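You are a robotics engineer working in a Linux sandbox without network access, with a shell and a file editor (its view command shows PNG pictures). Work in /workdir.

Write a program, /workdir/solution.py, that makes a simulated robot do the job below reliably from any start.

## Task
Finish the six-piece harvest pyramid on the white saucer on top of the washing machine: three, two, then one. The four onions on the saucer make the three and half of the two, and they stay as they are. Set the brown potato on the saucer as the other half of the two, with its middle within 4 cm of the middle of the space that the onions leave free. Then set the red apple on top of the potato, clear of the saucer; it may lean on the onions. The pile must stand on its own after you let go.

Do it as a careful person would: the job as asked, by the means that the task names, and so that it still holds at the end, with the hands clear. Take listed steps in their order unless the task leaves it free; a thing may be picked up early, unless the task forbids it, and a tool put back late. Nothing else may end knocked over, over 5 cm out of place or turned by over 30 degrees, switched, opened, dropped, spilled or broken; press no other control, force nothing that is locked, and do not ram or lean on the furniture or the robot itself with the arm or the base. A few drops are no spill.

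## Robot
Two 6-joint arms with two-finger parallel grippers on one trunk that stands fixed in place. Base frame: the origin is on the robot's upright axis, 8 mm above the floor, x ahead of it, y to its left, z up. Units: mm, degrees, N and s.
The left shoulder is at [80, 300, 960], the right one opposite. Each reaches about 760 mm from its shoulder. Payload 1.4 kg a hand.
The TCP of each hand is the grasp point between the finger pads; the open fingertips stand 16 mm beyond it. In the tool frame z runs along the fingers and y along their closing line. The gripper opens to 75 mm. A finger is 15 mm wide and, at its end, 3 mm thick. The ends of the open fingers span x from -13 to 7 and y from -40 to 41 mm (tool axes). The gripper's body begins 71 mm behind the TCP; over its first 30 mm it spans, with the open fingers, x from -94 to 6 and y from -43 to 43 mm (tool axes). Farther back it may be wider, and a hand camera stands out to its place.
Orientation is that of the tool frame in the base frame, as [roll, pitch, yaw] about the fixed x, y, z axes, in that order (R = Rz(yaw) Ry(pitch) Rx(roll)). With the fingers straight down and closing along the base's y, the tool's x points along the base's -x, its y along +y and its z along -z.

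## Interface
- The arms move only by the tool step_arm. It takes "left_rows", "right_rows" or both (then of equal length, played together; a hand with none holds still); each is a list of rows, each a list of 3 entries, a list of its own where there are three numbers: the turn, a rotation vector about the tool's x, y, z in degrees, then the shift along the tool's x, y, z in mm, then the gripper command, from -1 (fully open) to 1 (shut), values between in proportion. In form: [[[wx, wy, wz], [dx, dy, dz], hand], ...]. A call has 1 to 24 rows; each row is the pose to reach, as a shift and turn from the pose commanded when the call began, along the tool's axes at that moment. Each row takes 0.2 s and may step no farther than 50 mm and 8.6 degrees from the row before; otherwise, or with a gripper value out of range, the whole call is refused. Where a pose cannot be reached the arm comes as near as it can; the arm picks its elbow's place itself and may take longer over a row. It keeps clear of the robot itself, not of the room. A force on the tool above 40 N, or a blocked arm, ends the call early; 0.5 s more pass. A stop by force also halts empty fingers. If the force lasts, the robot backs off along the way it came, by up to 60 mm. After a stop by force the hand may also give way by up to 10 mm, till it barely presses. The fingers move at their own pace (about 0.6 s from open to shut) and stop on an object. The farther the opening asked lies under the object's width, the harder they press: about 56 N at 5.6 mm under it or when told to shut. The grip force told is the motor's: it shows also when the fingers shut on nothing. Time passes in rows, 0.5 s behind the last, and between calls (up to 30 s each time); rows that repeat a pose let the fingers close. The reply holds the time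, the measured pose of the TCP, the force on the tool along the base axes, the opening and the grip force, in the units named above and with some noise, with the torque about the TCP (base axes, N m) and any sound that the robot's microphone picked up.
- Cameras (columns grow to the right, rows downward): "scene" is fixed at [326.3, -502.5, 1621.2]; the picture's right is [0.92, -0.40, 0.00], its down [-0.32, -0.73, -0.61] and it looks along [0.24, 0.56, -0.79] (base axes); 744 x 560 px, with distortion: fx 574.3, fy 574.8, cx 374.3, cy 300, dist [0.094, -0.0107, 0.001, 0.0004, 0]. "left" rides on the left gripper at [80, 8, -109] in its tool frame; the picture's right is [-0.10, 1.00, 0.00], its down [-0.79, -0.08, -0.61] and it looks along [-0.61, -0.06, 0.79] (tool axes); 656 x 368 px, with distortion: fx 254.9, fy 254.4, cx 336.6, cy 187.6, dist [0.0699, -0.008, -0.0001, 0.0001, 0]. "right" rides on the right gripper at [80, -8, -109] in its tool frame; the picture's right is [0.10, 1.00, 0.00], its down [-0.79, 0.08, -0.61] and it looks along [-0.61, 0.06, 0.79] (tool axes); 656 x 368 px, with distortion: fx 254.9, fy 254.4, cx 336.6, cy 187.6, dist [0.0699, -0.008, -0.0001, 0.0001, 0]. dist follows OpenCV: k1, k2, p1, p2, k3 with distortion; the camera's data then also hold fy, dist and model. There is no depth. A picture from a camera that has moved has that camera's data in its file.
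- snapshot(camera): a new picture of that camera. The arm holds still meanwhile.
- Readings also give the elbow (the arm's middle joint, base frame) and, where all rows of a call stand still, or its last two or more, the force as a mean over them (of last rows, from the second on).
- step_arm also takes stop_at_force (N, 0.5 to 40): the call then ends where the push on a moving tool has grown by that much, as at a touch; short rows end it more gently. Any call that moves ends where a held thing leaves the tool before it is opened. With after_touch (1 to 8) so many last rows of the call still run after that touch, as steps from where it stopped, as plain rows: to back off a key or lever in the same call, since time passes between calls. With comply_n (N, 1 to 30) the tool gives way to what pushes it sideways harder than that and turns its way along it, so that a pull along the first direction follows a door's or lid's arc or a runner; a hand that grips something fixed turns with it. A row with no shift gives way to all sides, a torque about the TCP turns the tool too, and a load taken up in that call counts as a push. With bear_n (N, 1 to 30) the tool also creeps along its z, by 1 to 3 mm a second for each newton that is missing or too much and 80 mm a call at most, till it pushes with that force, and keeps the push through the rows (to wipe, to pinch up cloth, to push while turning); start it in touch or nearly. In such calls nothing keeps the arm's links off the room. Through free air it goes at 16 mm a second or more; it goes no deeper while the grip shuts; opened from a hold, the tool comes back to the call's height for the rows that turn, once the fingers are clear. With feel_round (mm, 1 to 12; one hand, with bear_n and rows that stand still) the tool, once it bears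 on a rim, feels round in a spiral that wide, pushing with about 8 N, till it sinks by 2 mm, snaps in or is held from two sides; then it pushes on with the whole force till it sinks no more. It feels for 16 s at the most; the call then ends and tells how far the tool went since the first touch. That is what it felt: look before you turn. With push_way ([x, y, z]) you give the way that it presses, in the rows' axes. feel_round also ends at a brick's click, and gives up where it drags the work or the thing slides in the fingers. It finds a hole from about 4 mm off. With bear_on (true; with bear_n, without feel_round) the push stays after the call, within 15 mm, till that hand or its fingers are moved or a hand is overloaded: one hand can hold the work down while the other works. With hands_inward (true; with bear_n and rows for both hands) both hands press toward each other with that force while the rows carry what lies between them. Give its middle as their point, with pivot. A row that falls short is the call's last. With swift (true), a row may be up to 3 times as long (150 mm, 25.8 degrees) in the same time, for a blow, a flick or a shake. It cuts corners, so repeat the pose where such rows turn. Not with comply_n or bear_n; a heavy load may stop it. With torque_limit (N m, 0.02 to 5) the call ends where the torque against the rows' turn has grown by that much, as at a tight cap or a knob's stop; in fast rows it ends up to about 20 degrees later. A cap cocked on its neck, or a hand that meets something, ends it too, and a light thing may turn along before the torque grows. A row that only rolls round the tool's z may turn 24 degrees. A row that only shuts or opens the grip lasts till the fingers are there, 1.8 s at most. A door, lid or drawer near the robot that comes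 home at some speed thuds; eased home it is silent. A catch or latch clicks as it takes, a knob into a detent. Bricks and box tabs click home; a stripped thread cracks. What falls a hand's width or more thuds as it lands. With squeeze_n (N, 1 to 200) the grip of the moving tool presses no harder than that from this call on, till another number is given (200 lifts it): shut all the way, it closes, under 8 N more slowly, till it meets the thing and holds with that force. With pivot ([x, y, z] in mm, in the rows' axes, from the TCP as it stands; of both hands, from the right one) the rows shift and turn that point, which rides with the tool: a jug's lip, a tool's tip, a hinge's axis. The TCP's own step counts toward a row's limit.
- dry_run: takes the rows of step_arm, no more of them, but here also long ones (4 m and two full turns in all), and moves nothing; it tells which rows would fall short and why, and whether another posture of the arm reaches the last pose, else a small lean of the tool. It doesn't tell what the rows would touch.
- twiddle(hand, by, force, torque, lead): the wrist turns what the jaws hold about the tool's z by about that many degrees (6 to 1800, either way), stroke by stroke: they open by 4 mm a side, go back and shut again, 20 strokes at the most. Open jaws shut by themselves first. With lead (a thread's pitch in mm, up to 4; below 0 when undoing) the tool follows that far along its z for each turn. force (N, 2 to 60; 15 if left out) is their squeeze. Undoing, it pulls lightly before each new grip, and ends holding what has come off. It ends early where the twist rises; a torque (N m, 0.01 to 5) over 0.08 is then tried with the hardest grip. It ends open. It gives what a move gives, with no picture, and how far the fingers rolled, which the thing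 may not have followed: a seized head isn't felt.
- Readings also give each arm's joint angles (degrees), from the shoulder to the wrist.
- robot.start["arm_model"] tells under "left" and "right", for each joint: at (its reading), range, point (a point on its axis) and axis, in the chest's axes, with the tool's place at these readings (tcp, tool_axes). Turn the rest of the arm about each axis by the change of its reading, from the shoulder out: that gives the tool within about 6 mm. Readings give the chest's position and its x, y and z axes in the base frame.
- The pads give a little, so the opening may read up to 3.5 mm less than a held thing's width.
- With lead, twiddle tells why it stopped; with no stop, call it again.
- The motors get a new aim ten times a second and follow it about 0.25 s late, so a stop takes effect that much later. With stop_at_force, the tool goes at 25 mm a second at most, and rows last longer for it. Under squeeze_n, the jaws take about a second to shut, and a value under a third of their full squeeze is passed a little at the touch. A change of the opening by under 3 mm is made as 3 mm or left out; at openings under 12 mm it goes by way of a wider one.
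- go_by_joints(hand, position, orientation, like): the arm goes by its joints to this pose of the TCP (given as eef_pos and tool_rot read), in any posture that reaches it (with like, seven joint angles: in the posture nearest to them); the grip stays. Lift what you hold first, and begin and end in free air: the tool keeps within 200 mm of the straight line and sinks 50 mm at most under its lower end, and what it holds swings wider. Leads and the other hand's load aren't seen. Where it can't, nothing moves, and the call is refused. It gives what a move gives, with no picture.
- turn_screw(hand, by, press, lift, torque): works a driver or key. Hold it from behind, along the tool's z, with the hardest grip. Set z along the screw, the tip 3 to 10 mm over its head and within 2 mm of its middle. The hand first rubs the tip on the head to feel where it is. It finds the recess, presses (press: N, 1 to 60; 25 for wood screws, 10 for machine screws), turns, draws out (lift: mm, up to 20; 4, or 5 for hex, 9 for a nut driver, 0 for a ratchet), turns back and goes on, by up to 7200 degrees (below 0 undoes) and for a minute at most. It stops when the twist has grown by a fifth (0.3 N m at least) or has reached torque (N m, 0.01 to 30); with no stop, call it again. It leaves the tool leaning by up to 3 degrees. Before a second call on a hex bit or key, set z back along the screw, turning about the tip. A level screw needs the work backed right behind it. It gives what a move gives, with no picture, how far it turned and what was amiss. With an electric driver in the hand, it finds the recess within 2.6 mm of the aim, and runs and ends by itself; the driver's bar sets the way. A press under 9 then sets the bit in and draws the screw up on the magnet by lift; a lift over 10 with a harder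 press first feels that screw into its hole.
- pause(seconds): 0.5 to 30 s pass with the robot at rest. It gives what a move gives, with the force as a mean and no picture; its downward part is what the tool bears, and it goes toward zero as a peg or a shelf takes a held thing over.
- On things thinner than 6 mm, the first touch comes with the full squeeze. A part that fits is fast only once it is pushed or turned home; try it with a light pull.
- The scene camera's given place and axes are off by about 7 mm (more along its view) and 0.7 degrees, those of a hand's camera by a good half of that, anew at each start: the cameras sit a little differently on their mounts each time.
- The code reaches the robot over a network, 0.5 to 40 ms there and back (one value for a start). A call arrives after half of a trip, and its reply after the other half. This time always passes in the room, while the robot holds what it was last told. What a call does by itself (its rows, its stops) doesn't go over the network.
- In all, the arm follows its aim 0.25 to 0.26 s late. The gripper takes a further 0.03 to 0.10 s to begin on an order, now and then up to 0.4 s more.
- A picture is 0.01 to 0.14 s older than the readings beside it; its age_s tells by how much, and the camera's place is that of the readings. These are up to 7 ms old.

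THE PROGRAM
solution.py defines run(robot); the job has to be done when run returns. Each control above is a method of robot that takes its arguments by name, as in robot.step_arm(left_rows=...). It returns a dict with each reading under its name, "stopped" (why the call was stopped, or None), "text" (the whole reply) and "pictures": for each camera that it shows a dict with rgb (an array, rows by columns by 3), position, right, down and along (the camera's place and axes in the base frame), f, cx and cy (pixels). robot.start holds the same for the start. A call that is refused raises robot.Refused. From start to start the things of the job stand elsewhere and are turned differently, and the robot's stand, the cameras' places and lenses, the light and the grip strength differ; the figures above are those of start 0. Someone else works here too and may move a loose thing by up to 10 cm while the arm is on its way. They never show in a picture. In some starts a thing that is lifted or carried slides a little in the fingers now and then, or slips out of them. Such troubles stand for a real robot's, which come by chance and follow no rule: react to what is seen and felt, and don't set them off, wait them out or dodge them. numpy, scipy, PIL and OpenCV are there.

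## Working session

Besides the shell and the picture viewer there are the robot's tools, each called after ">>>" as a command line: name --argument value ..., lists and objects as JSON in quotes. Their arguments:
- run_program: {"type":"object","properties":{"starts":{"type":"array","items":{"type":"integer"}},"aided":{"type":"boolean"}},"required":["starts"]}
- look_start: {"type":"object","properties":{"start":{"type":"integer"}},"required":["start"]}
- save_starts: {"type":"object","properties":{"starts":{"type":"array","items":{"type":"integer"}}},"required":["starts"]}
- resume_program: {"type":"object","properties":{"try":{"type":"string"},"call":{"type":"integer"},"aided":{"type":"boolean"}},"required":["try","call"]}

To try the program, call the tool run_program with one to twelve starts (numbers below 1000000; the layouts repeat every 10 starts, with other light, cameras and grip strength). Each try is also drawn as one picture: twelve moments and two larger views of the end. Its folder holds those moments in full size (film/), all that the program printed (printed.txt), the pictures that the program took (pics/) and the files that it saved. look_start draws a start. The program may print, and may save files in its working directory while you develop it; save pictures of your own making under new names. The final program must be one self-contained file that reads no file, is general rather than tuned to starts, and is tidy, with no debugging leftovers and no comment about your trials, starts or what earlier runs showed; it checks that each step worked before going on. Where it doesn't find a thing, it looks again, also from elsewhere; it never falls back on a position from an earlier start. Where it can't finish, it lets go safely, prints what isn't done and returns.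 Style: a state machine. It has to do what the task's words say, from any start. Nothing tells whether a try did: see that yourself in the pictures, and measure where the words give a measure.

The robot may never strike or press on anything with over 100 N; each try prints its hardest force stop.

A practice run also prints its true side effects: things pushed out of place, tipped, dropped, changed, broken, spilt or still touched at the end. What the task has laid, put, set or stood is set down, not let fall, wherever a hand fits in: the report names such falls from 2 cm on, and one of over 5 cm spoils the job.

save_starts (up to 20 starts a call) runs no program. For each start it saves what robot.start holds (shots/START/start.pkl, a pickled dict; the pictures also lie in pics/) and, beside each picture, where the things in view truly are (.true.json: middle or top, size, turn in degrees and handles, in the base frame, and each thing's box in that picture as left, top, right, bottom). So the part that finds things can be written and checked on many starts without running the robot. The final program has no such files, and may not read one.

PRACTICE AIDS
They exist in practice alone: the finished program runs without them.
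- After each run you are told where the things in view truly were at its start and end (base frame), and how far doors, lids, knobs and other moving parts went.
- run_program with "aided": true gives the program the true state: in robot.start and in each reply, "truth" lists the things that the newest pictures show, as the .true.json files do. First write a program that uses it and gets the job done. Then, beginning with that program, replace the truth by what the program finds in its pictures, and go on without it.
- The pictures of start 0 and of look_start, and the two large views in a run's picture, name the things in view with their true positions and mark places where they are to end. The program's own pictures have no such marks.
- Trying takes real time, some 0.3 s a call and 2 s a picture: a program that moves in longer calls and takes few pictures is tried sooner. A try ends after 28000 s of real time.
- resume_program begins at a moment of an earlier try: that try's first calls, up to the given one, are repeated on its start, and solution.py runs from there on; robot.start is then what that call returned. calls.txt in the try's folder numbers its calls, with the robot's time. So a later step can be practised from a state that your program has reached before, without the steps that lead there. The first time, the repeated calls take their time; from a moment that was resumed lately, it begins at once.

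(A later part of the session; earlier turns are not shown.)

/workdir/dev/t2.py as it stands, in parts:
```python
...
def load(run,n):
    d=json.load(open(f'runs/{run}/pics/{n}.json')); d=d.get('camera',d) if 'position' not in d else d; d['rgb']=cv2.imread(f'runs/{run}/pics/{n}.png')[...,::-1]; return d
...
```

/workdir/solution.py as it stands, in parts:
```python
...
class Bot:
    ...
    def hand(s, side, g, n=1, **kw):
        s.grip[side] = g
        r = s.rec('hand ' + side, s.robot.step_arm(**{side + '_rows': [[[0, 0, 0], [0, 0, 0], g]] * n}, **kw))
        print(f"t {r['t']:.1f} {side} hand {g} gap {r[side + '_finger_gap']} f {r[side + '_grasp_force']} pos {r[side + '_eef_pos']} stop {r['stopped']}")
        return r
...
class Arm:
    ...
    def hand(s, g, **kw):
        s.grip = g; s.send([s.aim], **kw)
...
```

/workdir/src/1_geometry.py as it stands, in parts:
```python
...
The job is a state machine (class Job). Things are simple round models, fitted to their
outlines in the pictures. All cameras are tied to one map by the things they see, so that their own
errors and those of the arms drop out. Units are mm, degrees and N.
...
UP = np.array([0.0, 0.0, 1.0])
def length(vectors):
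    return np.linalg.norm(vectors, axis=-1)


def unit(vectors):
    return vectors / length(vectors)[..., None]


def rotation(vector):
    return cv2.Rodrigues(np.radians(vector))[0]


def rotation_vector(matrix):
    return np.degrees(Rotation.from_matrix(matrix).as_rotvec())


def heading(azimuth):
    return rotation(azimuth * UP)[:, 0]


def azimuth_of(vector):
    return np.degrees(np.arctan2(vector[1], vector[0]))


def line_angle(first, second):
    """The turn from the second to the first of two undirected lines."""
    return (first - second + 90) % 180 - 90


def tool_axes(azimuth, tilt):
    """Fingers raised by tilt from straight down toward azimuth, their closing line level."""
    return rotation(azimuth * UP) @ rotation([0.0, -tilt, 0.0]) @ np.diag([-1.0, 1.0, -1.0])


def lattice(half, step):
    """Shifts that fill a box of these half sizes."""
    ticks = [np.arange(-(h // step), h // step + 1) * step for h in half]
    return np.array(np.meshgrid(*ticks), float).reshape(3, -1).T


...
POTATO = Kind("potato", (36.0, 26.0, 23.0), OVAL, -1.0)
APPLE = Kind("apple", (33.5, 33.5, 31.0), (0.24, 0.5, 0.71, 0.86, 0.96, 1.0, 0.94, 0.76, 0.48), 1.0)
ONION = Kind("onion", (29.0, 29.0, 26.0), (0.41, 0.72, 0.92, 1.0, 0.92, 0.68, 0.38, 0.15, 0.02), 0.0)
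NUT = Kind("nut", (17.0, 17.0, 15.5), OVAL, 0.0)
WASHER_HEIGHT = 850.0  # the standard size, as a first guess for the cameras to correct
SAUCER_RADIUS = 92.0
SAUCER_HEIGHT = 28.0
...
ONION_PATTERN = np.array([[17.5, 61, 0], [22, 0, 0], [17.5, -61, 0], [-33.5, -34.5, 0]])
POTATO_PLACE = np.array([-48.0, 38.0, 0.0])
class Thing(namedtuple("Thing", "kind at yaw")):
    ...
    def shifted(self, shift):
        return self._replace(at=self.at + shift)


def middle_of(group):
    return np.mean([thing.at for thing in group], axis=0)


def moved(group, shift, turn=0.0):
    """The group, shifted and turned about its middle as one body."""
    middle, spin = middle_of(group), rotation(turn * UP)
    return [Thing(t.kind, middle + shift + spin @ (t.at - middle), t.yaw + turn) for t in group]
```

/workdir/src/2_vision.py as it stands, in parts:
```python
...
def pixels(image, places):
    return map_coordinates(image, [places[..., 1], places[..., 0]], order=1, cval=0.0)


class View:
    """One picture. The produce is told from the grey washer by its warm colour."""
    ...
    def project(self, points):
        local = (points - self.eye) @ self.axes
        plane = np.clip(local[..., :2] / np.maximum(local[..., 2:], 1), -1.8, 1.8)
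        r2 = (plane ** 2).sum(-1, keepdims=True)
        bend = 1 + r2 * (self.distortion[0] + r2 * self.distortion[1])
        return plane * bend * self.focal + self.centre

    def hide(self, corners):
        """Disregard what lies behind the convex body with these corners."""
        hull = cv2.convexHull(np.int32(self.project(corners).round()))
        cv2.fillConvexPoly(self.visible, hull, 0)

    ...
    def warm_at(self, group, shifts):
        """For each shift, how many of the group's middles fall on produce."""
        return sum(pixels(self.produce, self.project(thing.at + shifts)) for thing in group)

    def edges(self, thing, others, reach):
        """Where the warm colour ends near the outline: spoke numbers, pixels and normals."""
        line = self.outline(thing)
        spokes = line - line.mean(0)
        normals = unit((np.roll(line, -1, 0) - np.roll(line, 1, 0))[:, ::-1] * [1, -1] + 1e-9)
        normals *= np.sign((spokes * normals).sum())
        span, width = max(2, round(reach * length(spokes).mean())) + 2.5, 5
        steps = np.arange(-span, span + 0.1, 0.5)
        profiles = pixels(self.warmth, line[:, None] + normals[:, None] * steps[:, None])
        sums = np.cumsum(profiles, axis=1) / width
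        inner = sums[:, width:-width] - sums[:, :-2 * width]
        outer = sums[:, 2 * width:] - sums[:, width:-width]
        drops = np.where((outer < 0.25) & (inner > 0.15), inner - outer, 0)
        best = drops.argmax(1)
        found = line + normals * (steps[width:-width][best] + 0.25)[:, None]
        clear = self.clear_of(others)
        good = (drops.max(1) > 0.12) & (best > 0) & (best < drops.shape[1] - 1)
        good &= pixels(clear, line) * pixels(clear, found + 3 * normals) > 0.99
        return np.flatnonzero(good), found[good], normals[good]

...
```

```bash
cd /workdir && cat >> src/2_vision.py <<'E'
def anchor(view, group, others, doubt):
    """Shift the camera so that it sees the group where the map has it. Gives the shift."""
    fit = view.fit(group, others, doubt, turn_doubt=3.0)
    if fit is None or fit.share < 0.15:
        return None
    view.eye = view.eye - fit.shift
    return -fit.shift


def locate(thing, views, others, doubt, landmark):
    """The thing at the place on which the views agree; they are anchored at the landmark."""
    prior = np.diag(np.ones(3) / np.square(doubt))
    weight, pull, turns = prior.copy(), np.zeros(3), []
    for view in views:
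        fit = view.fit([thing], others, doubt, turn_doubt=20.0)
        if fit is None or fit.share < 0.25:
            continue
        sureness = np.linalg.inv(fit.covariance)
        slack = 1.0 + view.wobble * length(thing.at - landmark)
        damping = np.linalg.inv(np.eye(3) + slack ** 2 * (sureness - prior))
        weight += damping @ (sureness - prior)
        pull += damping @ sureness @ fit.shift
        turns.append(fit.turn)
    return moved([thing], np.linalg.solve(weight, pull), np.mean(turns))[0] if turns else None


def best_match(groups, shifts, views, others=()):
    """Try each group at each shift. Gives the best one, if the views bear it out."""
    best_score, best = 0.4, None
    for group in groups:
        warm = np.max([view.warm_at(group, shifts) for view in views], axis=0)
        likely = shifts[warm > len(group) - 0.5]
        if len(likely):
            scores = np.sort([view.scores(group, likely, others) for view in views], axis=0)
            scores = np.average(scores, axis=0, weights=[0.4] + [1] * (len(views) - 1))
            if scores.max() > best_score:
                best_score, best = scores.max(), moved(group, likely[scores.argmax()])
    return best


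class Saucer:
    """The saucer and the washer's top, as they follow from the four onions."""

    def __init__(self, onions):
        self.onions = onions
        along = unit(onions[0].at - onions[2].at)
        across = np.cross(along, UP)
        across *= np.sign(across @ (onions[1].at - onions[3].at))
        axes = np.array([across, along, UP]).T
        self.middle = middle_of(onions) - axes @ ONION_PATTERN.mean(0) - ONION.half[2] * UP
        self.free_space = self.middle + axes @ (ONION_PATTERN[3] * [1, -1, 1])
        self.potato_place = self.middle + axes @ POTATO_PLACE + POTATO.half[2] * UP
        self.top = self.middle[2] - SAUCER_HEIGHT

    def beyond_rim(self, points):
        return length((points - self.middle)[..., :2]) - SAUCER_RADIUS

    def distance(self, points):
        return np.hypot(np.maximum(self.beyond_rim(points), 0),
                        np.maximum(points[..., 2] - self.middle[2], 0))

    def resting_places(self, kind):
        """Where the middle of such a thing may be: on the top, the saucer or the pile."""
        places = self.middle + lattice((400, 450, 0), 6) + kind.half[2] * UP
        inside = self.beyond_rim(places) < 0
        on_pile = places[inside & (kind is APPLE)] + 2 * POTATO.half[2] * UP
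        return np.r_[places[~inside] - SAUCER_HEIGHT * UP, places[inside], on_pile]


E
python3 - <<'E'
s=open('/workdir/src/2_vision.py').read()
s=s.replace('''    def edges(self''','''    def clutter(self, points):
        """The strongest contrast at these points, which is low on a bare surface."""
        smooth = np.log(cv2.GaussianBlur(self.grey, (0, 0), 1.5))
        calm = (1 - np.hypot(*np.gradient(smooth))) * self.visible
        return 1 - np.percentile(pixels(calm, self.project(points)), 1)

    def edges(self''')
open('/workdir/src/2_vision.py','w').write(s)
s=open('/workdir/src/1_geometry.py').read()
s=s.replace("0.76, 0.48), 1.0)","0.76, 0.48), 0.5)")
open('/workdir/src/1_geometry.py','w').write(s)
E
cat > src/3_arm.py <<'E'
# ---------------------------------------------------------------------------- the arms

FULL_GAP = 75.0
SQUEEZE = 20.0
DROOP = 3.5  # the soft arm points this much lower than it reads
LEAST_ELBOW = 27.0  # nearer to straight, the elbow no longer steers the hand
FRICTION_PLAY = np.array([0.15, 0.65, 0.45, 0.4, 0.2, 0.15])  # a joint trails its aim by this
LEAST_TRAVEL = np.array([0.08, 0.25, 0.12, 0.12, 0.08, 0.08])  # less is no change of direction
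MOST_LEAD = 4.0
# The open finger at +y in tool axes: the edge that its camera sees, and the rest of its hull.
FINGER_EDGE = np.array([[-31, 37.5, -22], [-10.5, 37.5, 12], [4.8, 37.5, 16], [6.2, 39.9, 16],
                        [6.5, 44.9, -12.6], [6.5, 54.7, -36]])
FINGER_ROOT = np.array([[6, 62, -58], [6, 37.5, -58], [-45, 37.5, -58], [-45, 62, -58]])
PALM = lattice((1, 1, 1), 1) * [50, 62, 20] + [-44, 0, -82]
CAMERA = np.array([80.0, 0.0, -109.0])
MOUNT_ERRORS = lattice((9, 9, 7.5), 0.75) * [1, 1, 2]  # in the camera's axes


class Halted(Exception):
    """A move ended early or was refused."""


class Linkage:
    """The kinematics of one arm."""

    def __init__(self, start, side):
        model = start["arm_model"][side]
        chest, origin = np.array(start["chest axes"]), np.array(start["chest position"])
        self.joints = [i for i, (low, high) in enumerate(model["range"]) if high > low]
        self.home = np.array(model["at"], float)[self.joints]
        self.low, self.high = (np.array(model["range"], float)[self.joints] + [4, -4]).T
        self.low[2] = LEAST_ELBOW
        self.points = np.array(model["point"])[self.joints] @ chest + origin
        self.hinges = np.array(model["axis"])[self.joints] @ chest
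        self.tcp = np.array(model["tcp"]) @ chest + origin
        self.axes = (np.array(model["tool_axes"]) @ chest).T

    def forward(self, angles):
        """The TCP, the tool's axes and the Jacobian."""
        spin, shift, hinges, points = np.eye(3), np.zeros(3), [], []
        for hinge, point, change in zip(self.hinges, self.points, angles - self.home):
            hinges.append(spin @ hinge)
            points.append(spin @ point + shift)
            spin = spin @ rotation(hinge * change)
            shift = points[-1] - spin @ point
        tcp = spin @ self.tcp + shift
        return tcp, spin @ self.axes, np.c_[np.radians(np.cross(hinges, tcp - points)), hinges].T

    def solve(self, tcp, axes, angles):
        """The joint angles nearest to this pose, and by how much they miss it."""
        scale = np.array([1, 1, 1, 3.5, 3.5, 3.5])
        for _ in range(25):
            now, now_axes, jacobian = self.forward(angles)
            error = np.r_[tcp - now, rotation_vector(axes @ now_axes.T)] * scale
            if length(error) < 0.1:
                break
            jacobian *= scale[:, None]
            urge = jacobian.T @ error
            jacobian *= np.where(urge < 0, angles > self.low, angles < self.high)
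            step = np.linalg.solve(jacobian.T @ jacobian + 0.01 * np.eye(6), jacobian.T @ error)
            angles = np.clip(angles + step / max(1, np.abs(step).max() / 25), self.low, self.high)
        return angles, length(error)


class Arm:
    """One arm with its hand and camera. Places are those of the map."""

    def __init__(self, robot, side):
        self.robot, self.side = robot, side
        self.outward = 1 if side == "left" else -1
        self.linkage = Linkage(robot.start, side)
        self.drift = np.zeros(3)  # from where the TCP is read to where it is in the map
        self.read(robot.start)
        self.aim = self.angles.copy()
        self.ways = np.zeros(6)
        self.grip = -1.0
        self.mount_scores = -1e-4 * length(MOUNT_ERRORS)

    @property
    def at(self):
        return self.tcp + self.drift

    @property
    def holding(self):
        return self.grip == 1.0 and self.gap > 35

    def bearing(self, place):
        return azimuth_of(place - self.linkage.points[0])

    def read(self, reply):
        self.tcp = np.array(reply[self.side + "_eef_pos"], float)
        self.axes = Rotation.from_euler("xyz", reply[self.side + "_tool_rot"], True).as_matrix()
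        self.gap = reply[self.side + "_finger_gap"]
        angles = np.array(reply[self.side + "_joint angles"], float)[self.linkage.joints]
        self.angles = self.linkage.solve(self.tcp, self.axes, angles)[0]

    def play(self, aims, **options):
        """Command these joint angles one after the other."""
        for first in range(0, len(aims), 24):
            batch = aims[first:first + 24]
            origin, axes, _ = self.linkage.forward(self.aim)
            rows = [[rotation_vector(axes.T @ turned).tolist(), ((tcp - origin) @ axes).tolist(),
                     self.grip] for tcp, turned, _ in map(self.linkage.forward, batch)]
            try:
                reply = self.robot.step_arm(**{self.side + "_rows": rows}, **options)
            except self.robot.Refused as refusal:
                raise Halted(str(refusal)) from refusal
            self.read(reply)
            self.aim = (self.angles if reply["stopped"] else batch[-1]).copy()
            if reply["stopped"]:
                raise Halted(reply["stopped"])

    def move(self, poses, step=25.0, lead=None):
        """Go straight through the poses, aiming ahead by what weight and friction take away."""
        lead = np.clip(self.aim - self.angles if lead is None else lead, -MOST_LEAD, MOST_LEAD)
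        place, axes, angles, mark, aims = self.at, self.axes, self.angles, self.angles, []
        for next_place, next_axes in poses:
            shift, turn = next_place - place, rotation_vector(next_axes @ axes.T)
            count = int(max(length(shift) / step, length(turn) / 5)) + 1
            for part in np.arange(1, count + 1) / count:
                angles, _ = self.linkage.solve(place + part * shift - self.drift,
                                               rotation(part * turn) @ axes, angles)
                going = np.abs(angles - mark) > LEAST_TRAVEL
                ways = np.where(going, np.sign(angles - mark), self.ways)
                lead = lead + FRICTION_PLAY * (ways - self.ways)
                self.ways, mark = ways, np.where(going, angles, mark)
                aims.append(angles + lead)
            place, axes = next_place, next_axes
        self.play(aims)

    def settle(self, place, axes, step=12.0, tolerance=1.5):
        """Move, and correct until the readings agree. Tells whether the hand got there."""
        for _ in range(4):
            self.move([(place, axes)], step)
            if np.all(np.abs(self.at - place) < np.array([1, 1, 2]) * tolerance):
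                break
        return length(self.at - place) < 6 + tolerance

    def open(self, gap=FULL_GAP):
        self.grip = max(-1.0, 1 - 2 * gap / FULL_GAP)
        self.play([self.aim])

    def shut(self):
        self.grip = 1.0
        self.play([self.aim], squeeze_n=SQUEEZE)

    def touch_down(self, place, axes):
        """Sink toward the place until something bears the load.

        Gives the lead that the joints had in free air, or None if nothing was met.
        """
        step, stalled = 2.5, 0.0
        lead = self.aim - self.angles
        for _ in range(40):
            height = self.at[2]
            if stalled:
                lower, _ = self.linkage.solve(self.tcp - step * UP, self.axes, self.angles)
                self.play([self.aim + lower - self.angles])
            else:
                self.move([(np.r_[place[:2], height - step], axes)])
            if height - self.at[2] > step / 2:
                stalled, lead = 0.0, self.aim - self.angles
            else:
                stalled += step
            if stalled >= (10 if self.at[2] < place[2] + 4 else 17):
                return lead
            if self.at[2] < place[2] - 25:
                break
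        return None

    def look(self):
        """A view from the hand's camera, placed by its fingers and corrected for the droop."""
        view = View(self.robot.snapshot(camera=self.side)["pictures"][self.side], wobble=2.0)
        if self.gap > FULL_GAP - 0.7:
            self.mount_scores += self.finger_contrast(view)
        view.eye += view.axes @ MOUNT_ERRORS[self.mount_scores.argmax()]
        finger = np.r_[FINGER_EDGE, FINGER_ROOT] - [0, (FULL_GAP - self.gap) / 2, 0]
        for corners in (finger, finger * [1, -1, 1], PALM):
            view.hide(self.tcp + corners @ self.axes.T)
        droop = rotation(DROOP * heading(self.bearing(self.tcp) + 90))
        view.eye, view.axes = self.at + droop @ (view.eye - self.tcp), droop @ view.axes
        return view

    def finger_contrast(self, view):
        """For each error of the camera's mount, the contrast along the open fingers' edges."""
        brightness, total = np.log(view.grey + 10), np.zeros(len(MOUNT_ERRORS))
        for mirror in ([1, 1, 1], [1, -1, 1]):
            corners = self.tcp + (FINGER_EDGE * mirror) @ self.axes.T
            for start, end in zip(corners, corners[1:]):
                points = np.linspace(start, end, int(length(end - start) / 2.5) + 2)
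                normal = 1.3 * unit(view.project(end) - view.project(start))[::-1] * [1, -1]
                places = view.project(points[:, None] - MOUNT_ERRORS @ view.axes.T)
                steps = pixels(brightness, places + normal) - pixels(brightness, places - normal)
                total += np.sqrt(np.abs(steps) + 0.02).sum(0)
        return total


E
cat > src/4_plan.py <<'E'
# ---------------------------------------------------------------------------- planning

# One way of one hand. The tilt stays the same throughout, so that the thing comes down on the
# side that it lay on. final is False where it is only handed on by way of the washer's top.
Transfer = namedtuple("Transfer", "arm thing pick_axes goal place_axes final")

LOOK_DISTANCES = (105.0, 45.0)
GRIP_DEPTH = 3.0  # the thing's middle lies this far beyond the TCP
GRIP_RISE = 3.0  # and this far under it
CAMERA_MARGIN = 19.0
# Spheres (x, y, z, radius) in tool axes that cover a shut finger, and the rest of the hand.
FINGER_SPHERES = np.array([[-3, 1, 10, 7], [-8, 2, -8, 12], [-14, 6, -32, 18], [-14, 14, -62, 22]])
BODY_SPHERES = np.array([[-44, 0, -100, 50], [-44, 0, -170, 50], [45, 0, -115, 14], [*CAMERA, 24]])


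def grip_point(middle, axes):
    return middle - GRIP_DEPTH * axes[:, 2] + GRIP_RISE * UP


class Planner:
    """Chooses hands, grips and paths that keep clear of the saucer and of the other things."""

    def __init__(self, saucer, obstacles):
        self.saucer, self.obstacles = saucer, obstacles

    def room(self, points, radii):
        distances = [length(points - t.at) - t.kind.half[0] for t in self.obstacles]
        return np.min(np.array([self.saucer.distance(points), *distances]) - radii)

    def hand_room(self, place, axes, gap):
        finger = FINGER_SPHERES + [0, gap / 2, 0, 0]
        spheres = np.r_[finger, finger * [1, -1, 1, 1], BODY_SPHERES]
        return self.room(place + spheres[:, :3] @ axes.T, spheres[:, 3])

    def stances(self, arm, middle, tilt, gap):
        """The azimuths from which the hand can be round a thing there, with their costs."""
        found, angles = [], arm.linkage.home
        for swing in np.arange(-64.0, 65.0, 8.0):
            azimuth = arm.bearing(middle) + swing
            axes = tool_axes(azimuth, tilt)
            place = grip_point(middle, axes)
            room = min(self.hand_room(place - back * axes[:, 2], axes, gap)
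                       for back in (0, 20, *LOOK_DISTANCES))
            if room < 3 or (place + axes @ CAMERA)[2] < self.saucer.top + CAMERA_MARGIN:
                continue
            angles, miss = arm.linkage.solve(place - arm.drift, axes, angles)
            if miss < 1:
                cost = max(0, 30 - room) ** 2 / 20 + max(0, 50 - angles[2]) ** 2 / 20
                found.append((azimuth, cost + swing ** 2 / 200))
        return found

    def direct(self, arm, thing, goal, final):
        """The best transfer by this hand and its cost, which is infinite if there is none."""
        best = (np.inf, None)
        outward = azimuth_of(goal - self.saucer.middle)
        for tilt in (25, 32, 40, 46, 51, 55, 58, 60):
            picks = self.stances(arm, thing.at, tilt, FULL_GAP)
            places = picks and self.stances(arm, goal, tilt, 2 * thing.kind.half[1] + 10)
            for pick, pick_cost in picks:
                for place, place_cost in places:
                    cost = pick_cost + place_cost + abs(tilt - 40) / 4
                    if thing.kind is POTATO:
                        askew = line_angle(thing.yaw, pick)
                        cost += askew ** 2 / 60 + line_angle(place + askew, outward) ** 2 / 200
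                    if cost < best[0]:
                        best = cost, Transfer(arm, thing, tool_axes(pick, tilt),
                                              goal, tool_axes(place, tilt), final)
        return best

    def bare_spots(self, thing, views):
        """Places for the thing round the saucer that show neither an edge nor anything else."""
        disc = lattice((55, 55, 0), 3)
        disc = disc[length(disc) < 55] - thing.kind.half[2] * UP
        middle = self.saucer.middle + (thing.kind.half[2] - SAUCER_HEIGHT) * UP
        spots = [middle + (SAUCER_RADIUS + 80) * heading(azimuth) for azimuth in range(0, 360, 10)]
        return [spot for spot in spots if self.room(spot, thing.kind.half[0]) > 35
                and np.median([view.clutter(spot + disc) for view in views]) < 0.03]

    def transfer(self, arms, thing, goal, views):
        """The next transfer that brings the thing to the goal or within the other hand's reach."""
        options = [self.direct(arm, thing, goal, True) for arm in arms]
        if min(cost for cost, _ in options) > 25 and thing.kind is APPLE or not any(
                transfer for _, transfer in options):
            spots = sorted(self.bare_spots(thing, views), key=lambda spot: max(
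                length(spot - arm.linkage.points[0]) for arm in arms))
            for spot in spots[:2]:
                for giver, taker in (arms, arms[::-1]):
                    cost, transfer = self.direct(giver, thing, spot, False)
                    if transfer:
                        onward, _ = self.direct(taker, thing._replace(at=spot), goal, True)
                        options.append((cost + onward + 10, transfer))
        return min(options, key=lambda option: option[0])[1]

    def carry_path(self, arm, kind, end, end_axes):
        """Poses in a straight line to the end, as low as the things on the way allow."""
        turn = rotation_vector(end_axes @ arm.axes.T)
        parts = np.linspace(0, 1, int(length(end - arm.at) / 18) + 2)[1:]
        axes = [rotation(part * turn) @ arm.axes for part in parts]
        places = arm.at + parts[:, None] * (end - arm.at)
        places[:-1, 2] = min(arm.at[2], end[2])
        for place, turned in zip(places[:-1], axes):
            while min(self.hand_room(place, turned, arm.gap),
                      self.room(place - 5 * UP, np.mean(kind.half))) < 22:
                place += 4 * UP
        heights = places[:, 2]
        heights = np.max(heights - 18 * np.abs(parts - parts[:, None]) * len(parts), axis=1)
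        places[:, 2] = np.minimum(np.maximum.accumulate(heights),
                                  np.maximum.accumulate(heights[::-1])[::-1])
        return [*zip(places, axes), (end, end_axes)]


E
cat > src/5_job.py <<'E'
# ---------------------------------------------------------------------------- the job

# Where the hands wait and look from: TCP for the left hand, inward turn and tilt.
LOOKOUTS = [((330, 270, 1080), 12, 40), ((300, 390, 1130), 25, 36), ((400, 230, 1170), 0, 30)]
# Where the load is checked on its way down: how far behind and above its goal.
HOVERS = {POTATO: [(55, 50), (0, 16)], APPLE: [(35, 30), (0, 13)]}
MOST_VISITS = 14


class Job:
    """The state machine. Each state is a method that returns the next one, or None at the end."""

    def __init__(self, robot):
        self.robot = robot
        self.arms = [Arm(robot, "left"), Arm(robot, "right")]
        self.visits = Counter()
        self.lookout = 0
        self.views = []
        self.saucer = None
        self.things = {}
        self.transfer = None
        self.load = np.zeros(3)  # the held thing's middle in tool axes
        self.free_lead = None
        self.undone = "the potato is not on the saucer and the apple is not on it"
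        self.trouble = "nothing"

    def run(self):
        state = self.unfold
        while state:
            self.visits[state] += 1
            if self.visits[state] > MOST_VISITS:
                state = self.give_up
            try:
                state = state()
            except Halted as halt:
                state = self.setback(f"a move ended early ({halt})", self.recover)

    # ------------------------------------------------------------------------ helpers

    def setback(self, trouble, state):
        self.trouble = trouble
        print("Setback:", trouble)
        return state

    def others(self, kind):
        return [*self.saucer.onions, *(t for t in self.things.values() if t.kind is not kind)]

    def planner(self, kind):
        return Planner(self.saucer, self.others(kind))

    def scene_view(self):
        return View(self.robot.snapshot(camera="scene")["pictures"]["scene"], wobble=0.8)

    def park(self, arm):
        place, inward, tilt = LOOKOUTS[self.lookout % len(LOOKOUTS)]
        place = np.array(place) * [1, arm.outward, 1] + arm.drift
        if length(place - arm.at) > 30:
            rise = np.clip(place[2] - 60 - arm.at[2], 0, None)
            back = heading(arm.bearing(arm.at)) * arm.axes[2, 0] * rise / 2
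            arm.move([(arm.at + rise * UP + back, arm.axes),
                      (place, tool_axes(-inward * arm.outward, tilt))])

    def find_onions(self, view):
        if self.saucer:
            onions, doubt = self.saucer.onions, (50, 50, 2)
        else:
            patterns = [[Thing(ONION, rotation(yaw * UP) @ (place * [1, mirror, 1]), 0.0)
                         for place in ONION_PATTERN]
                        for mirror in (1, -1) for yaw in range(0, 360, 10)]
            height = WASHER_HEIGHT + SAUCER_HEIGHT + ONION.half[2]
            onions = best_match(patterns, lattice((300, 400, 0), 8) + [620, 0, height], [view])
            doubt = (15, 15, 6)
        fit = onions and view.fit(onions, [], doubt)
        return moved(onions, fit.shift, fit.turn) if fit and fit.share > 0.25 else None

    def find(self, kind):
        yaws = range(0, 180, 20) if kind is POTATO else [0]
        match = best_match([[Thing(kind, np.zeros(3), yaw)] for yaw in yaws],
                           self.saucer.resting_places(kind), self.views, self.others(kind))
        return match and locate(match[0], self.views, self.others(kind), (9, 9, 3),
                                self.saucer.middle)

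    def held(self):
        arm, thing = self.transfer.arm, self.transfer.thing
        turn = rotation_vector(arm.axes @ self.transfer.pick_axes.T)[2]
        return Thing(thing.kind, arm.at + arm.axes @ self.load, thing.yaw + turn)

    def see_load(self, view):
        """Measure where the thing sits in the fingers. Tells whether it is there."""
        fit = view.fit([self.held()], [], 6.0, turn_doubt=20.0)
        if fit:
            self.load = self.load + fit.shift @ self.transfer.arm.axes
        return fit is not None

    def anchor_on_pile(self, view, doubt):
        held = self.held()
        below = [self.things[POTATO]] if held.kind is APPLE else []
        shift = anchor(view, [*self.saucer.onions, *below], [held], doubt)
        if shift is not None and below:
            finer = anchor(view, below, [*self.saucer.onions, held.shifted(shift)], 3.0)
            shift = shift if finer is None else shift + finer
        return shift

    def sight_goal(self):
        """Measure the load against the pile with all cameras. Tells whether that worked."""
        arm = self.transfer.arm
        own = arm.look()
        self.see_load(own)
        views = []
        shift = self.anchor_on_pile(own, (14, 14, 8))
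        if shift is not None:
            arm.drift = arm.drift + shift
            views.append(own)
        idle = self.arms[arm is self.arms[0]]
        for view in (idle.look(), self.scene_view()):
            if self.anchor_on_pile(view, (16, 16, 16 * view.wobble / own.wobble)) is not None:
                views.append(view)
        held = self.held()
        seen = locate(held, views, self.others(held.kind), 10.0 if shift is None else 4.0,
                      self.saucer.potato_place)
        if seen:
            arm.drift = arm.drift + seen.at - held.at
        return seen is not None

    def hand_place(self, back=0.0, up=0.0):
        """Where the TCP is when the load is this far behind and above its goal."""
        axes = self.transfer.place_axes
        return (self.transfer.goal - axes @ self.load
                - back * heading(azimuth_of(axes[:, 2])) + up * UP)

    def abandon(self, trouble):
        """Bring the load back to where it lay."""
        self.transfer = self.transfer._replace(
            goal=self.transfer.thing.at, place_axes=self.transfer.pick_axes, final=False)
        return self.setback(trouble, self.carry)

    # ------------------------------------------------------------------------ states

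    def unfold(self):
        for arm in self.arms:
            arm.move([(arm.at + 130 * UP, tool_axes(-20 * arm.outward, 10))])
            arm.look()
        return self.survey

    def survey(self):
        """With the hands out of the way, map the saucer and the loose things."""
        for arm in self.arms:
            self.park(arm)
        views = [self.scene_view(), *(arm.look() for arm in self.arms)]
        onions = next(filter(None, map(self.find_onions, views)), None)
        if onions is None:
            return self.setback("the onions are not to be seen", self.look_elsewhere)
        self.saucer = Saucer(onions)
        self.views = [view for view in views if anchor(view, onions, [], 20.0) is not None]
        self.things = {}
        for kind in (APPLE, POTATO, NUT):
            thing = self.find(kind)
            if thing:
                self.things[kind] = thing
        return self.decide

    def look_elsewhere(self):
        self.lookout += 1
        return self.survey if self.lookout < 2 * len(LOOKOUTS) else self.give_up

    def decide(self):
        """Judge the pile by the survey, and plan the step that is missing."""
        potato, apple = self.things.get(POTATO), self.things.get(APPLE)
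        if potato is None:
            return self.setback("the potato is not to be seen", self.look_elsewhere)
        if length((potato.at - self.saucer.free_space)[:2]) > 32:
            self.undone = "the potato is not in its place and the apple is not on it"
            thing, goal = potato, self.saucer.potato_place
        else:
            self.undone = "the apple is not on the potato"
            thing, goal = apple, potato.at + (POTATO.half[2] + APPLE.half[2]) * UP
            if apple is None:
                return self.setback("the apple is not to be seen", self.look_elsewhere)
            if length(apple.at - goal) < 32 and apple.at[2] > goal[2] - 18:
                print("The pyramid stands, and the hands are clear.")
                return None
        self.transfer = self.planner(thing.kind).transfer(self.arms, thing, goal, self.views)
        if self.transfer is None:
            return self.setback(f"no hand can reach the {thing.kind.name}", self.look_elsewhere)
        return self.approach

    def approach(self):
        """Close in on the thing, checking at each stop that it is still there."""
        arm, thing, axes = self.transfer[:3]
        place = grip_point(thing.at, axes)
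        first = place - LOOK_DISTANCES[0] * axes[:, 2]
        arm.move([(np.r_[first[:2] - 20 * axes[:2, 2], self.saucer.top + 150], axes), (first, axes)])
        for back, doubt in zip(LOOK_DISTANCES, (16.0, 7.0)):
            arm.settle(place - back * axes[:, 2], axes, step=20.0, tolerance=4.0)
            shift = anchor(arm.look(), [thing], self.others(thing.kind), doubt)
            if shift is None:
                return self.setback(f"the {thing.kind.name} is no longer there", self.survey)
            arm.drift = arm.drift + shift
        return self.grasp

    def grasp(self):
        arm, thing, axes = self.transfer[:3]
        place = grip_point(thing.at, axes)
        arm.settle(place - 35 * axes[:, 2], axes)
        arm.settle(place, axes, step=8.0)
        arm.shut()
        self.load, self.free_lead = (thing.at - arm.at) @ arm.axes, None
        if not arm.holding or not self.see_load(arm.look()) or length(self.load) > 18:
            return self.setback(f"the {thing.kind.name} is not well in the hand", self.release)
        return self.carry

    def carry(self):
        arm, kind = self.transfer.arm, self.transfer.thing.kind
        arm.move([(arm.at + 35 * UP - 12 * arm.axes[:, 2], arm.axes)], step=12.0)
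        end = self.hand_place(*HOVERS[kind][0]) if self.transfer.final else self.hand_place(0, 22)
        if arm.holding:
            arm.move(self.planner(kind).carry_path(arm, kind, end, self.transfer.place_axes), 28.0)
        if not arm.holding:
            return self.setback(f"the {kind.name} slipped out", self.recover)
        return self.align if self.transfer.final else self.lower

    def align(self):
        """Bring the load over its goal by sight."""
        arm, kind, axes = self.transfer.arm, self.transfer.thing.kind, self.transfer.place_axes
        for hover in HOVERS[kind]:
            arm.settle(self.hand_place(*hover), axes, tolerance=3.0)
            if not arm.holding:
                return self.setback(f"the {kind.name} slipped out", self.recover)
            if not self.sight_goal():
                return self.abandon("the pile is not where it was")
        return self.lower

    def lower(self):
        """Set the load down by touch, and check where it rests before letting go."""
        arm, kind, axes = self.transfer.arm, self.transfer.thing.kind, self.transfer.place_axes
        arm.settle(self.hand_place(0, 12 if self.transfer.final else 20), axes, step=6.0)
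        self.free_lead = arm.touch_down(self.hand_place(), axes)
        if not self.transfer.final:
            return self.release
        if self.free_lead is not None and self.sight_goal():
            off = self.held().at - self.transfer.goal
            if length(off[:2]) < (6 if kind is APPLE else 12) and abs(off[2]) < 10:
                return self.release
        arm.move([(arm.at + 22 * UP, axes)], step=8.0, lead=self.free_lead)
        return self.setback(f"the {kind.name} came down beside its place", self.align)

    def release(self):
        arm = self.transfer.arm
        arm.open(arm.gap + 12 if arm.holding else FULL_GAP)
        arm.move([(arm.at - 60 * arm.axes[:, 2], arm.axes)], step=8.0)
        arm.open()
        return self.survey

    def recover(self):
        """After a halt or a slip: go on with what is still held, else clear the hands."""
        if self.transfer and self.transfer.arm.holding:
            return self.carry
        for arm in self.arms:
            if arm.grip > -1:
                arm.move([(arm.at - 50 * arm.axes[:, 2] + 20 * UP, arm.axes)], step=12.0)
                arm.open()
        return self.survey

    def give_up(self):
        try:
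            for arm in self.arms:
                if arm.holding:
                    self.abandon(self.trouble)
                    for step in (self.carry, self.lower, self.release):
                        step()
                self.park(arm)
        except Halted as halt:
            print("The hands could not be cleared:", halt)
        print(f"Not done: {self.undone}. Last trouble: {self.trouble}.")
        return None


def run(robot):
    Job(robot).run()
E
cat > dev/harness.py <<'E'


# ===== dev harness
import pickle, sys, time, traceback
np.set_printoptions(precision=1, suppress=True, linewidth=200)
class Logged:
    def __init__(s, robot):
        s.robot = robot; s.start = robot.start; s.Refused = robot.Refused; s.log = [('start', {}, robot.start)]; s.truth = {}; s.note(robot.start)
    def note(s, r):
        for t in r.get('truth') or []: s.truth[t['name']] = t
        s.t = r.get('t', getattr(s, 't', 0))
    def __getattr__(s, n):
        def call(**kw):
            r = getattr(s.robot, n)(**kw); s.log.append((n, kw, r)); s.note(r); return r
        return call
def instrument(rb):
    def rel(n):
        S = rb.truth['pot saucer']; return (np.array(rb.truth[n]['centre']) - S['centre'] + [0, 0, 14])
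    def true():
        if 'pot saucer' not in rb.truth: return ''
        return ' TRUE ' + ' '.join(f"{n[0]} {rel(n)} y{rb.truth[n]['yaw']:.0f} t{rb.truth[n]['tilt']}" for n in ('potato', 'apple') if n in rb.truth)
    def wrap(cls, name, after):
        f = getattr(cls, name)
        def g(self, *a, **k):
            n0 = len(rb.log)
            if cls is Job: rb.marks.append((name, n0, pickle.dumps(snap(self))))
            r = f(self, *a, **k); after(self, r, *a); return r
        g.__name__ = name; setattr(cls, name, g)
    def snap(j):
        T = lambda t: (t.kind.name, t.at, t.yaw)
        return dict(onions=j.saucer and [T(t) for t in j.saucer.onions], things=[T(t) for t in j.things.values()], load=j.load, truth=rb.truth,
                    transfer=j.transfer and (j.transfer.arm.side, T(j.transfer.thing), *j.transfer[2:]),
                    arms=[{k: (v.astype(np.float32) if k == 'mount_scores' else v) for k, v in vars(a).items() if k not in ('robot', 'linkage')} for a in j.arms])
    rb.marks = []
    def say(*a): print(f'[{len(rb.log) - 1} t{rb.t:.0f}]', *a)
    def surveyed(j, r):
        if j.saucer: say('survey', len(j.views), 'saucer', j.saucer.middle, *[f'{k.name} {t.at - j.saucer.middle + [0, 0, 28]} y{t.yaw:.0f}' for k, t in j.things.items()], true(), *[MOUNT_ERRORS[a.mount_scores.argmax()] for a in j.arms])
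    def decided(j, r):
        t = j.transfer
        if r and r.__name__ == 'approach': say('plan', t.arm.side, t.thing.kind.name, 'tilt %.0f az %.0f -> %.0f' % (np.degrees(np.arccos(-t.pick_axes[2, 2])), azimuth_of(t.pick_axes[:, 2]), azimuth_of(t.place_axes[:, 2])), t.goal, t.final)
    wrap(Job, 'survey', surveyed); wrap(Job, 'decide', decided)
    for n in ('approach', 'grasp', 'carry', 'lower', 'release', 'recover'):
        wrap(Job, n, lambda j, r, n=n: j.transfer and say(n, 'drift', j.transfer.arm.drift, 'load', j.load, 'gap', j.transfer.arm.gap, 'q3 %.0f' % j.transfer.arm.angles[2], true()))
    def sighted(j, r, *a):
        h = j.held(); ref = j.things[POTATO].at if h.kind is APPLE else j.saucer.middle - [0, 0, 28]; e = ''
        if 'pot saucer' in rb.truth: e = f"ERR {h.at - ref - (rel('apple') - rel('potato') if h.kind is APPLE else rel('potato'))}"
        say('  sight', r, h.at - ref, e, 'drift', j.transfer.arm.drift, 'load', j.load)
    wrap(Job, 'sight_goal', sighted)
    wrap(Arm, 'touch_down', lambda a, r, p, *x: say('  touch', r is not None, a.at - p))
def run(robot):
    out = sys.stdout; sys.stdout = open('out.txt', 'w'); rb = Logged(robot); instrument(rb)
    try: Job(rb).run()
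    except Exception: traceback.print_exc(file=sys.stdout)
    finally:
        sys.stdout.close(); sys.stdout = out; pickle.dump((rb.log, rb.marks), open('log.pkl', 'wb'))
E
cat > build.sh <<'E'
#!/bin/bash
cd /workdir; if [ "$1" = final ]; then cat src/[1-5]*.py > solution.py; else cat src/[1-5]*.py dev/harness.py > solution.py; fi; python3 -m py_compile solution.py; wc -l solution.py
E
chmod +x build.sh; ./build.sh
cat > dev/t3.py <<'E'
import pickle,json,time,sys,glob
exec(''.join(open(f).read() for f in sorted(glob.glob('src/[1-5]*.py'))))
np.set_printoptions(precision=1,suppress=True,linewidth=200)
class R: pass
for s in range(10):
    r=R(); r.start=pickle.load(open(f'shots/{s}/start.pkl','rb')); T={t['name']:t for t in json.load(open(f'shots/{s}/pics/000_scene.true.json'))['things']}
    j=Job(r); v=View(r.start['pictures']['scene'],.8); S=T['pot saucer']
    j.saucer=Saucer([Thing(ONION,S['centre']+rotation(S['yaw']*UP)@p+[0,0,40],0) for p in ONION_PATTERN]); j.views=[v]
    j.things={k:Thing(k,np.array(T[n]['centre']),T[n]['yaw']) for k,n in ((APPLE,'apple'),(POTATO,'potato'),(NUT,'walnut')) if n in T}
    for i in range(3):
        t0=time.time(); n=j.decide(); t=j.transfer
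        if n is None or t is None: break
        pl=j.planner(t.thing.kind); o=[]
        for m,ax,g in ((t.thing.at,t.pick_axes,75),(t.goal,t.place_axes,2*t.thing.kind.half[1]+10)):
            p=grip_point(m,ax); q=t.arm.linkage.solve(p,ax,t.arm.linkage.home)[0]; o.append('az %.0f sw %.0f q3 %.0f room %.0f'%(azimuth_of(ax[:,2]),azimuth_of(ax[:,2])-t.arm.bearing(m),q[2],pl.hand_room(p,ax,g)))
        print(s,t.arm.side,t.thing.kind.name,'tilt %.0f'%np.degrees(np.arccos(-t.pick_axes[2,2])),'askew %.0f'%line_angle(t.thing.yaw,azimuth_of(t.pick_axes[:,2])) if i==0 else '',*o,'' if t.final else t.goal,'%.1fs'%(time.time()-t0))
        j.things[t.thing.kind]=t.thing._replace(at=t.goal)
        if t.final and i: break
print(j.arms[0].linkage.low,j.arms[0].linkage.high)
for p,i,t in LOOKOUTS: print(j.arms[0].linkage.solve(np.array(p,float),tool_axes(-i,t),j.arms[0].angles))
print(j.arms[0].linkage.solve(j.arms[0].at+130*UP,tool_axes(-20,10),j.arms[0].angles))
E
python3 dev/t3.py
```

```text
954 solution.py
0 left potato tilt 40 askew -4 az -18 sw -8 q3 110 room 119 az -20 sw -0 q3 45 room 9  0.8s
0 right apple tilt 60  az 10 sw -0 q3 37 room 81 az 32 sw 0 q3 108 room 62 [526.4  -5.8 873. ] 5.5s
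0 left apple tilt 46  az -33 sw 0 q3 88 room 39 az -20 sw -0 q3 50 room 25  1.5s
1 left potato tilt 51 askew -9 az -17 sw -16 q3 103 room 137 az -18 sw 0 q3 54 room 9  0.8s
1 right apple tilt 46  az 13 sw -0 q3 59 room 98 az 32 sw -0 q3 73 room 63 [567.4  11.2 881. ] 5.9s
1 left apple tilt 55  az -30 sw 0 q3 91 room 40 az -18 sw 0 q3 53 room 25  1.8s
2 left potato tilt 51 askew -21 az -54 sw -48 q3 52 room 63 az -20 sw 8 q3 87 room 9  0.8s
2 right apple tilt 46  az 6 sw 0 q3 49 room 80 az 33 sw 0 q3 54 room 25  1.3s
3 left potato tilt 40 askew -2 az -46 sw -32 q3 101 room 27 az -21 sw 8 q3 101 room 10  0.4s
3 right apple tilt 40  az 16 sw 0 q3 97 room 57 az 41 sw 0 q3 64 room 24  0.9s
4 left potato tilt 40 askew 8 az 37 sw 40 q3 59 room 37 az -19 sw 0 q3 66 room 10  0.7s
4 right apple tilt 60  az 14 sw 0 q3 33 room 58 az 37 sw 0 q3 45 room 26  1.3s
5 left potato tilt 46 askew 0 az -1 sw 8 q3 72 room 80 az -20 sw 8 q3 59 room 9  0.8s
5 right apple tilt 51  az 2 sw 0 q3 90 room 109 az 30 sw 0 q3 54 room 25  1.3s
6 left potato tilt 40 askew -1 az 13 sw 24 q3 84 room 54 az -27 sw 8 q3 93 room 9  0.6s
6 right apple tilt 40  az 3 sw 0 q3 136 room 135 az 37 sw 0 q3 82 room 24  0.9s
7 left potato tilt 55 askew 32 az 30 sw 48 q3 50 room 61 az -36 sw 8 q3 79 room 7  0.9s
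7 right apple tilt 40  az -3 sw -0 q3 67 room 32 az 22 sw 0 q3 93 room 24  0.8s
8 left potato tilt 55 askew -14 az 4 sw -0 q3 31 room 84 az -15 sw 0 q3 64 room 8  1.0s
8 right apple tilt 58  az 14 sw 0 q3 48 room 94 az 31 sw 0 q3 85 room 70 [587.  13. 876.] 5.9s
8 left apple tilt 55  az -29 sw 0 q3 86 room 37 az -15 sw 0 q3 55 room 25  1.7s
9 left potato tilt 40 askew 14 az 52 sw 64 q3 102 room 51 az -26 sw 0 q3 96 room 9  0.6s
9 left apple tilt 40  az -45 sw 0 q3 51 room 36 az -26 sw 0 q3 87 room 24  0.9s
[-144.  -84.   27.  -84.    6. -114.] [169. 114. 171.  84. 174. 114.]
(array([  4.2, -23.2, 106.1,  57.4,  85. ,  -6. ]), np.float64(0.010161395361386522))
(array([-31.5, -11.3,  83.2,  84. ,  61. , -49.7]), np.float64(8.970131764069013))
(array([13.2,  8.7, 54.2, 84. , 96.5, 11.1]), np.float64(15.858736701303563))
(array([  0.3,  15.6,  77.6,  77.4,  86.6, -19.5]), np.float64(0.010355122992299886))
```

```bash
cd /workdir && sed -i 's/LOOKOUTS = .*/LOOKOUTS = [((330, 270, 1080), 12, 40), ((320, 370, 1100), 20, 44), ((400, 220, 1130), 5, 38)]/' src/5_job.py && ./build.sh
```

```text
954 solution.py
```

>>> run_program --starts '[23,20]' --aided true

```text
start 23: the program ran to its end; ended at 204 s after 262 calls; force stops 0; side effects: none; picture: runs/010_start23/film.png
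truly, at the start (base frame, mm): potato middle [513.0, 184.0, 865.0], turned -48.0 degrees; pot saucer middle [527.0, 32.0, 856.0], turned 3.0 degrees; apple middle [542.0, -165.0, 873.0], turned 4.0 degrees; washing machine power button middle [401.0, -236.0, 795.0], slid to -0.0 (shut 0.0, open 3.0); washing machine start button middle [401.0, -236.0, 749.0], slid to -0.0 (shut 0.0, open 3.0); detergent drawer middle [438.0, 212.0, 760.0], slid to 0.0 (shut 0.0, open 140.0); onion middle [542.0, 94.0, 897.0], turned 3.0 degrees; walnut middle [648.0, 204.0, 858.0], turned 3.0 degrees; washing machine programme dial middle [375.0, 18.0, 770.0], turned to -0.0 degrees (shut 0.0, open 240.0); onion middle [549.0, 33.0, 897.0], turned 3.0 degrees; onion middle [549.0, -28.0, 897.0], turned 3.0 degrees; onion middle [495.0, -4.0, 897.0], turned 3.0 degrees
truly, at the end (base frame, mm): potato middle [482.0, 68.0, 893.0], turned -38.0 degrees; pot saucer middle [528.0, 32.0, 856.0], turned 3.0 degrees; apple middle [482.0, 72.0, 947.0], turned 28.0 degrees; onion middle [542.0, 94.0, 897.0], turned 3.0 degrees; washing machine start button middle [401.0, -236.0, 749.0], slid to -0.0 (shut 0.0, open 3.0); detergent drawer middle [438.0, 212.0, 760.0], slid to 0.0 (shut 0.0, open 140.0); onion middle [495.0, -4.0, 897.0], turned 3.0 degrees; onion middle [549.0, -28.0, 897.0], turned 3.0 degrees; onion middle [550.0, 33.0, 897.0], turned 3.0 degrees; walnut middle [648.0, 204.0, 858.0], turned 3.0 degrees; washing machine programme dial middle [375.0, 18.0, 770.0], turned to -0.0 degrees (shut 0.0, open 240.0)
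truly, parts that move: washing machine power button slides from 0 (shut) to 3 (open) mm: -0 at the start, -0 to -0 on the way, -0 at the end; washing machine start button slides from 0 (shut) to 3 (open) mm: -0 at the start, -0 to -0 on the way, -0 at the end; detergent drawer slides from 0 (shut) to 140 (open) mm: 0 at the start, 0 to 0 on the way, 0 at the end; washing machine programme dial turns from 0 (shut) to 240 (open) degrees: -0 at the start, -0 to -0 on the way, -0 at the end

start 20: the program ran to its end; ended at 163 s after 213 calls; force stops 0; side effects: none; picture: runs/010_start20/film.png
truly, at the start (base frame, mm): potato middle [518.0, 221.0, 871.0], turned -22.0 degrees; pot saucer middle [688.0, 53.0, 862.0], turned 1.0 degrees; apple middle [758.0, -180.0, 879.0], turned 121.0 degrees; washing machine power button middle [367.0, -215.0, 801.0], slid to -0.0 (shut 0.0, open 3.0); detergent drawer middle [418.0, 231.0, 766.0], slid to 0.0 (shut 0.0, open 140.0); washing machine start button middle [367.0, -215.0, 755.0], slid to -0.0 (shut 0.0, open 3.0); washing machine programme dial middle [349.0, 39.0, 776.0], turned to -0.0 degrees (shut 0.0, open 240.0); onion middle [704.0, 114.0, 903.0], turned 1.0 degrees; onion middle [655.0, 18.0, 903.0], turned 1.0 degrees; onion middle [710.0, 54.0, 903.0], turned 1.0 degrees; walnut middle [814.0, 221.0, 863.0], turned 1.0 degrees; onion middle [707.0, -8.0, 903.0], turned 1.0 degrees
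truly, at the end (base frame, mm): potato middle [528.0, 195.0, 872.0], turned -37.0 degrees; pot saucer middle [688.0, 53.0, 862.0], turned 1.0 degrees; apple middle [758.0, -180.0, 879.0], turned 121.0 degrees; detergent drawer middle [418.0, 231.0, 766.0], slid to 0.0 (shut 0.0, open 140.0); onion middle [706.0, 113.0, 903.0], turned 0.0 degrees; onion middle [652.0, 19.0, 903.0], turned 1.0 degrees
truly, parts that move: washing machine power button slides from 0 (shut) to 3 (open) mm: -0 at the start, -0 to -0 on the way, -0 at the end; detergent drawer slides from 0 (shut) to 140 (open) mm: 0 at the start, 0 to 0 on the way, 0 at the end; washing machine start button slides from 0 (shut) to 3 (open) mm: -0 at the start, -0 to -0 on the way, -0 at the end; washing machine programme dial turns from 0 (shut) to 240 (open) degrees: -0 at the start, -0 to -0 on the way, -0 at the end; washer water tap turns from 0 (shut) to 90 (open) degrees: 90 at the start, 90 to 90 on the way, 90 at the end
```

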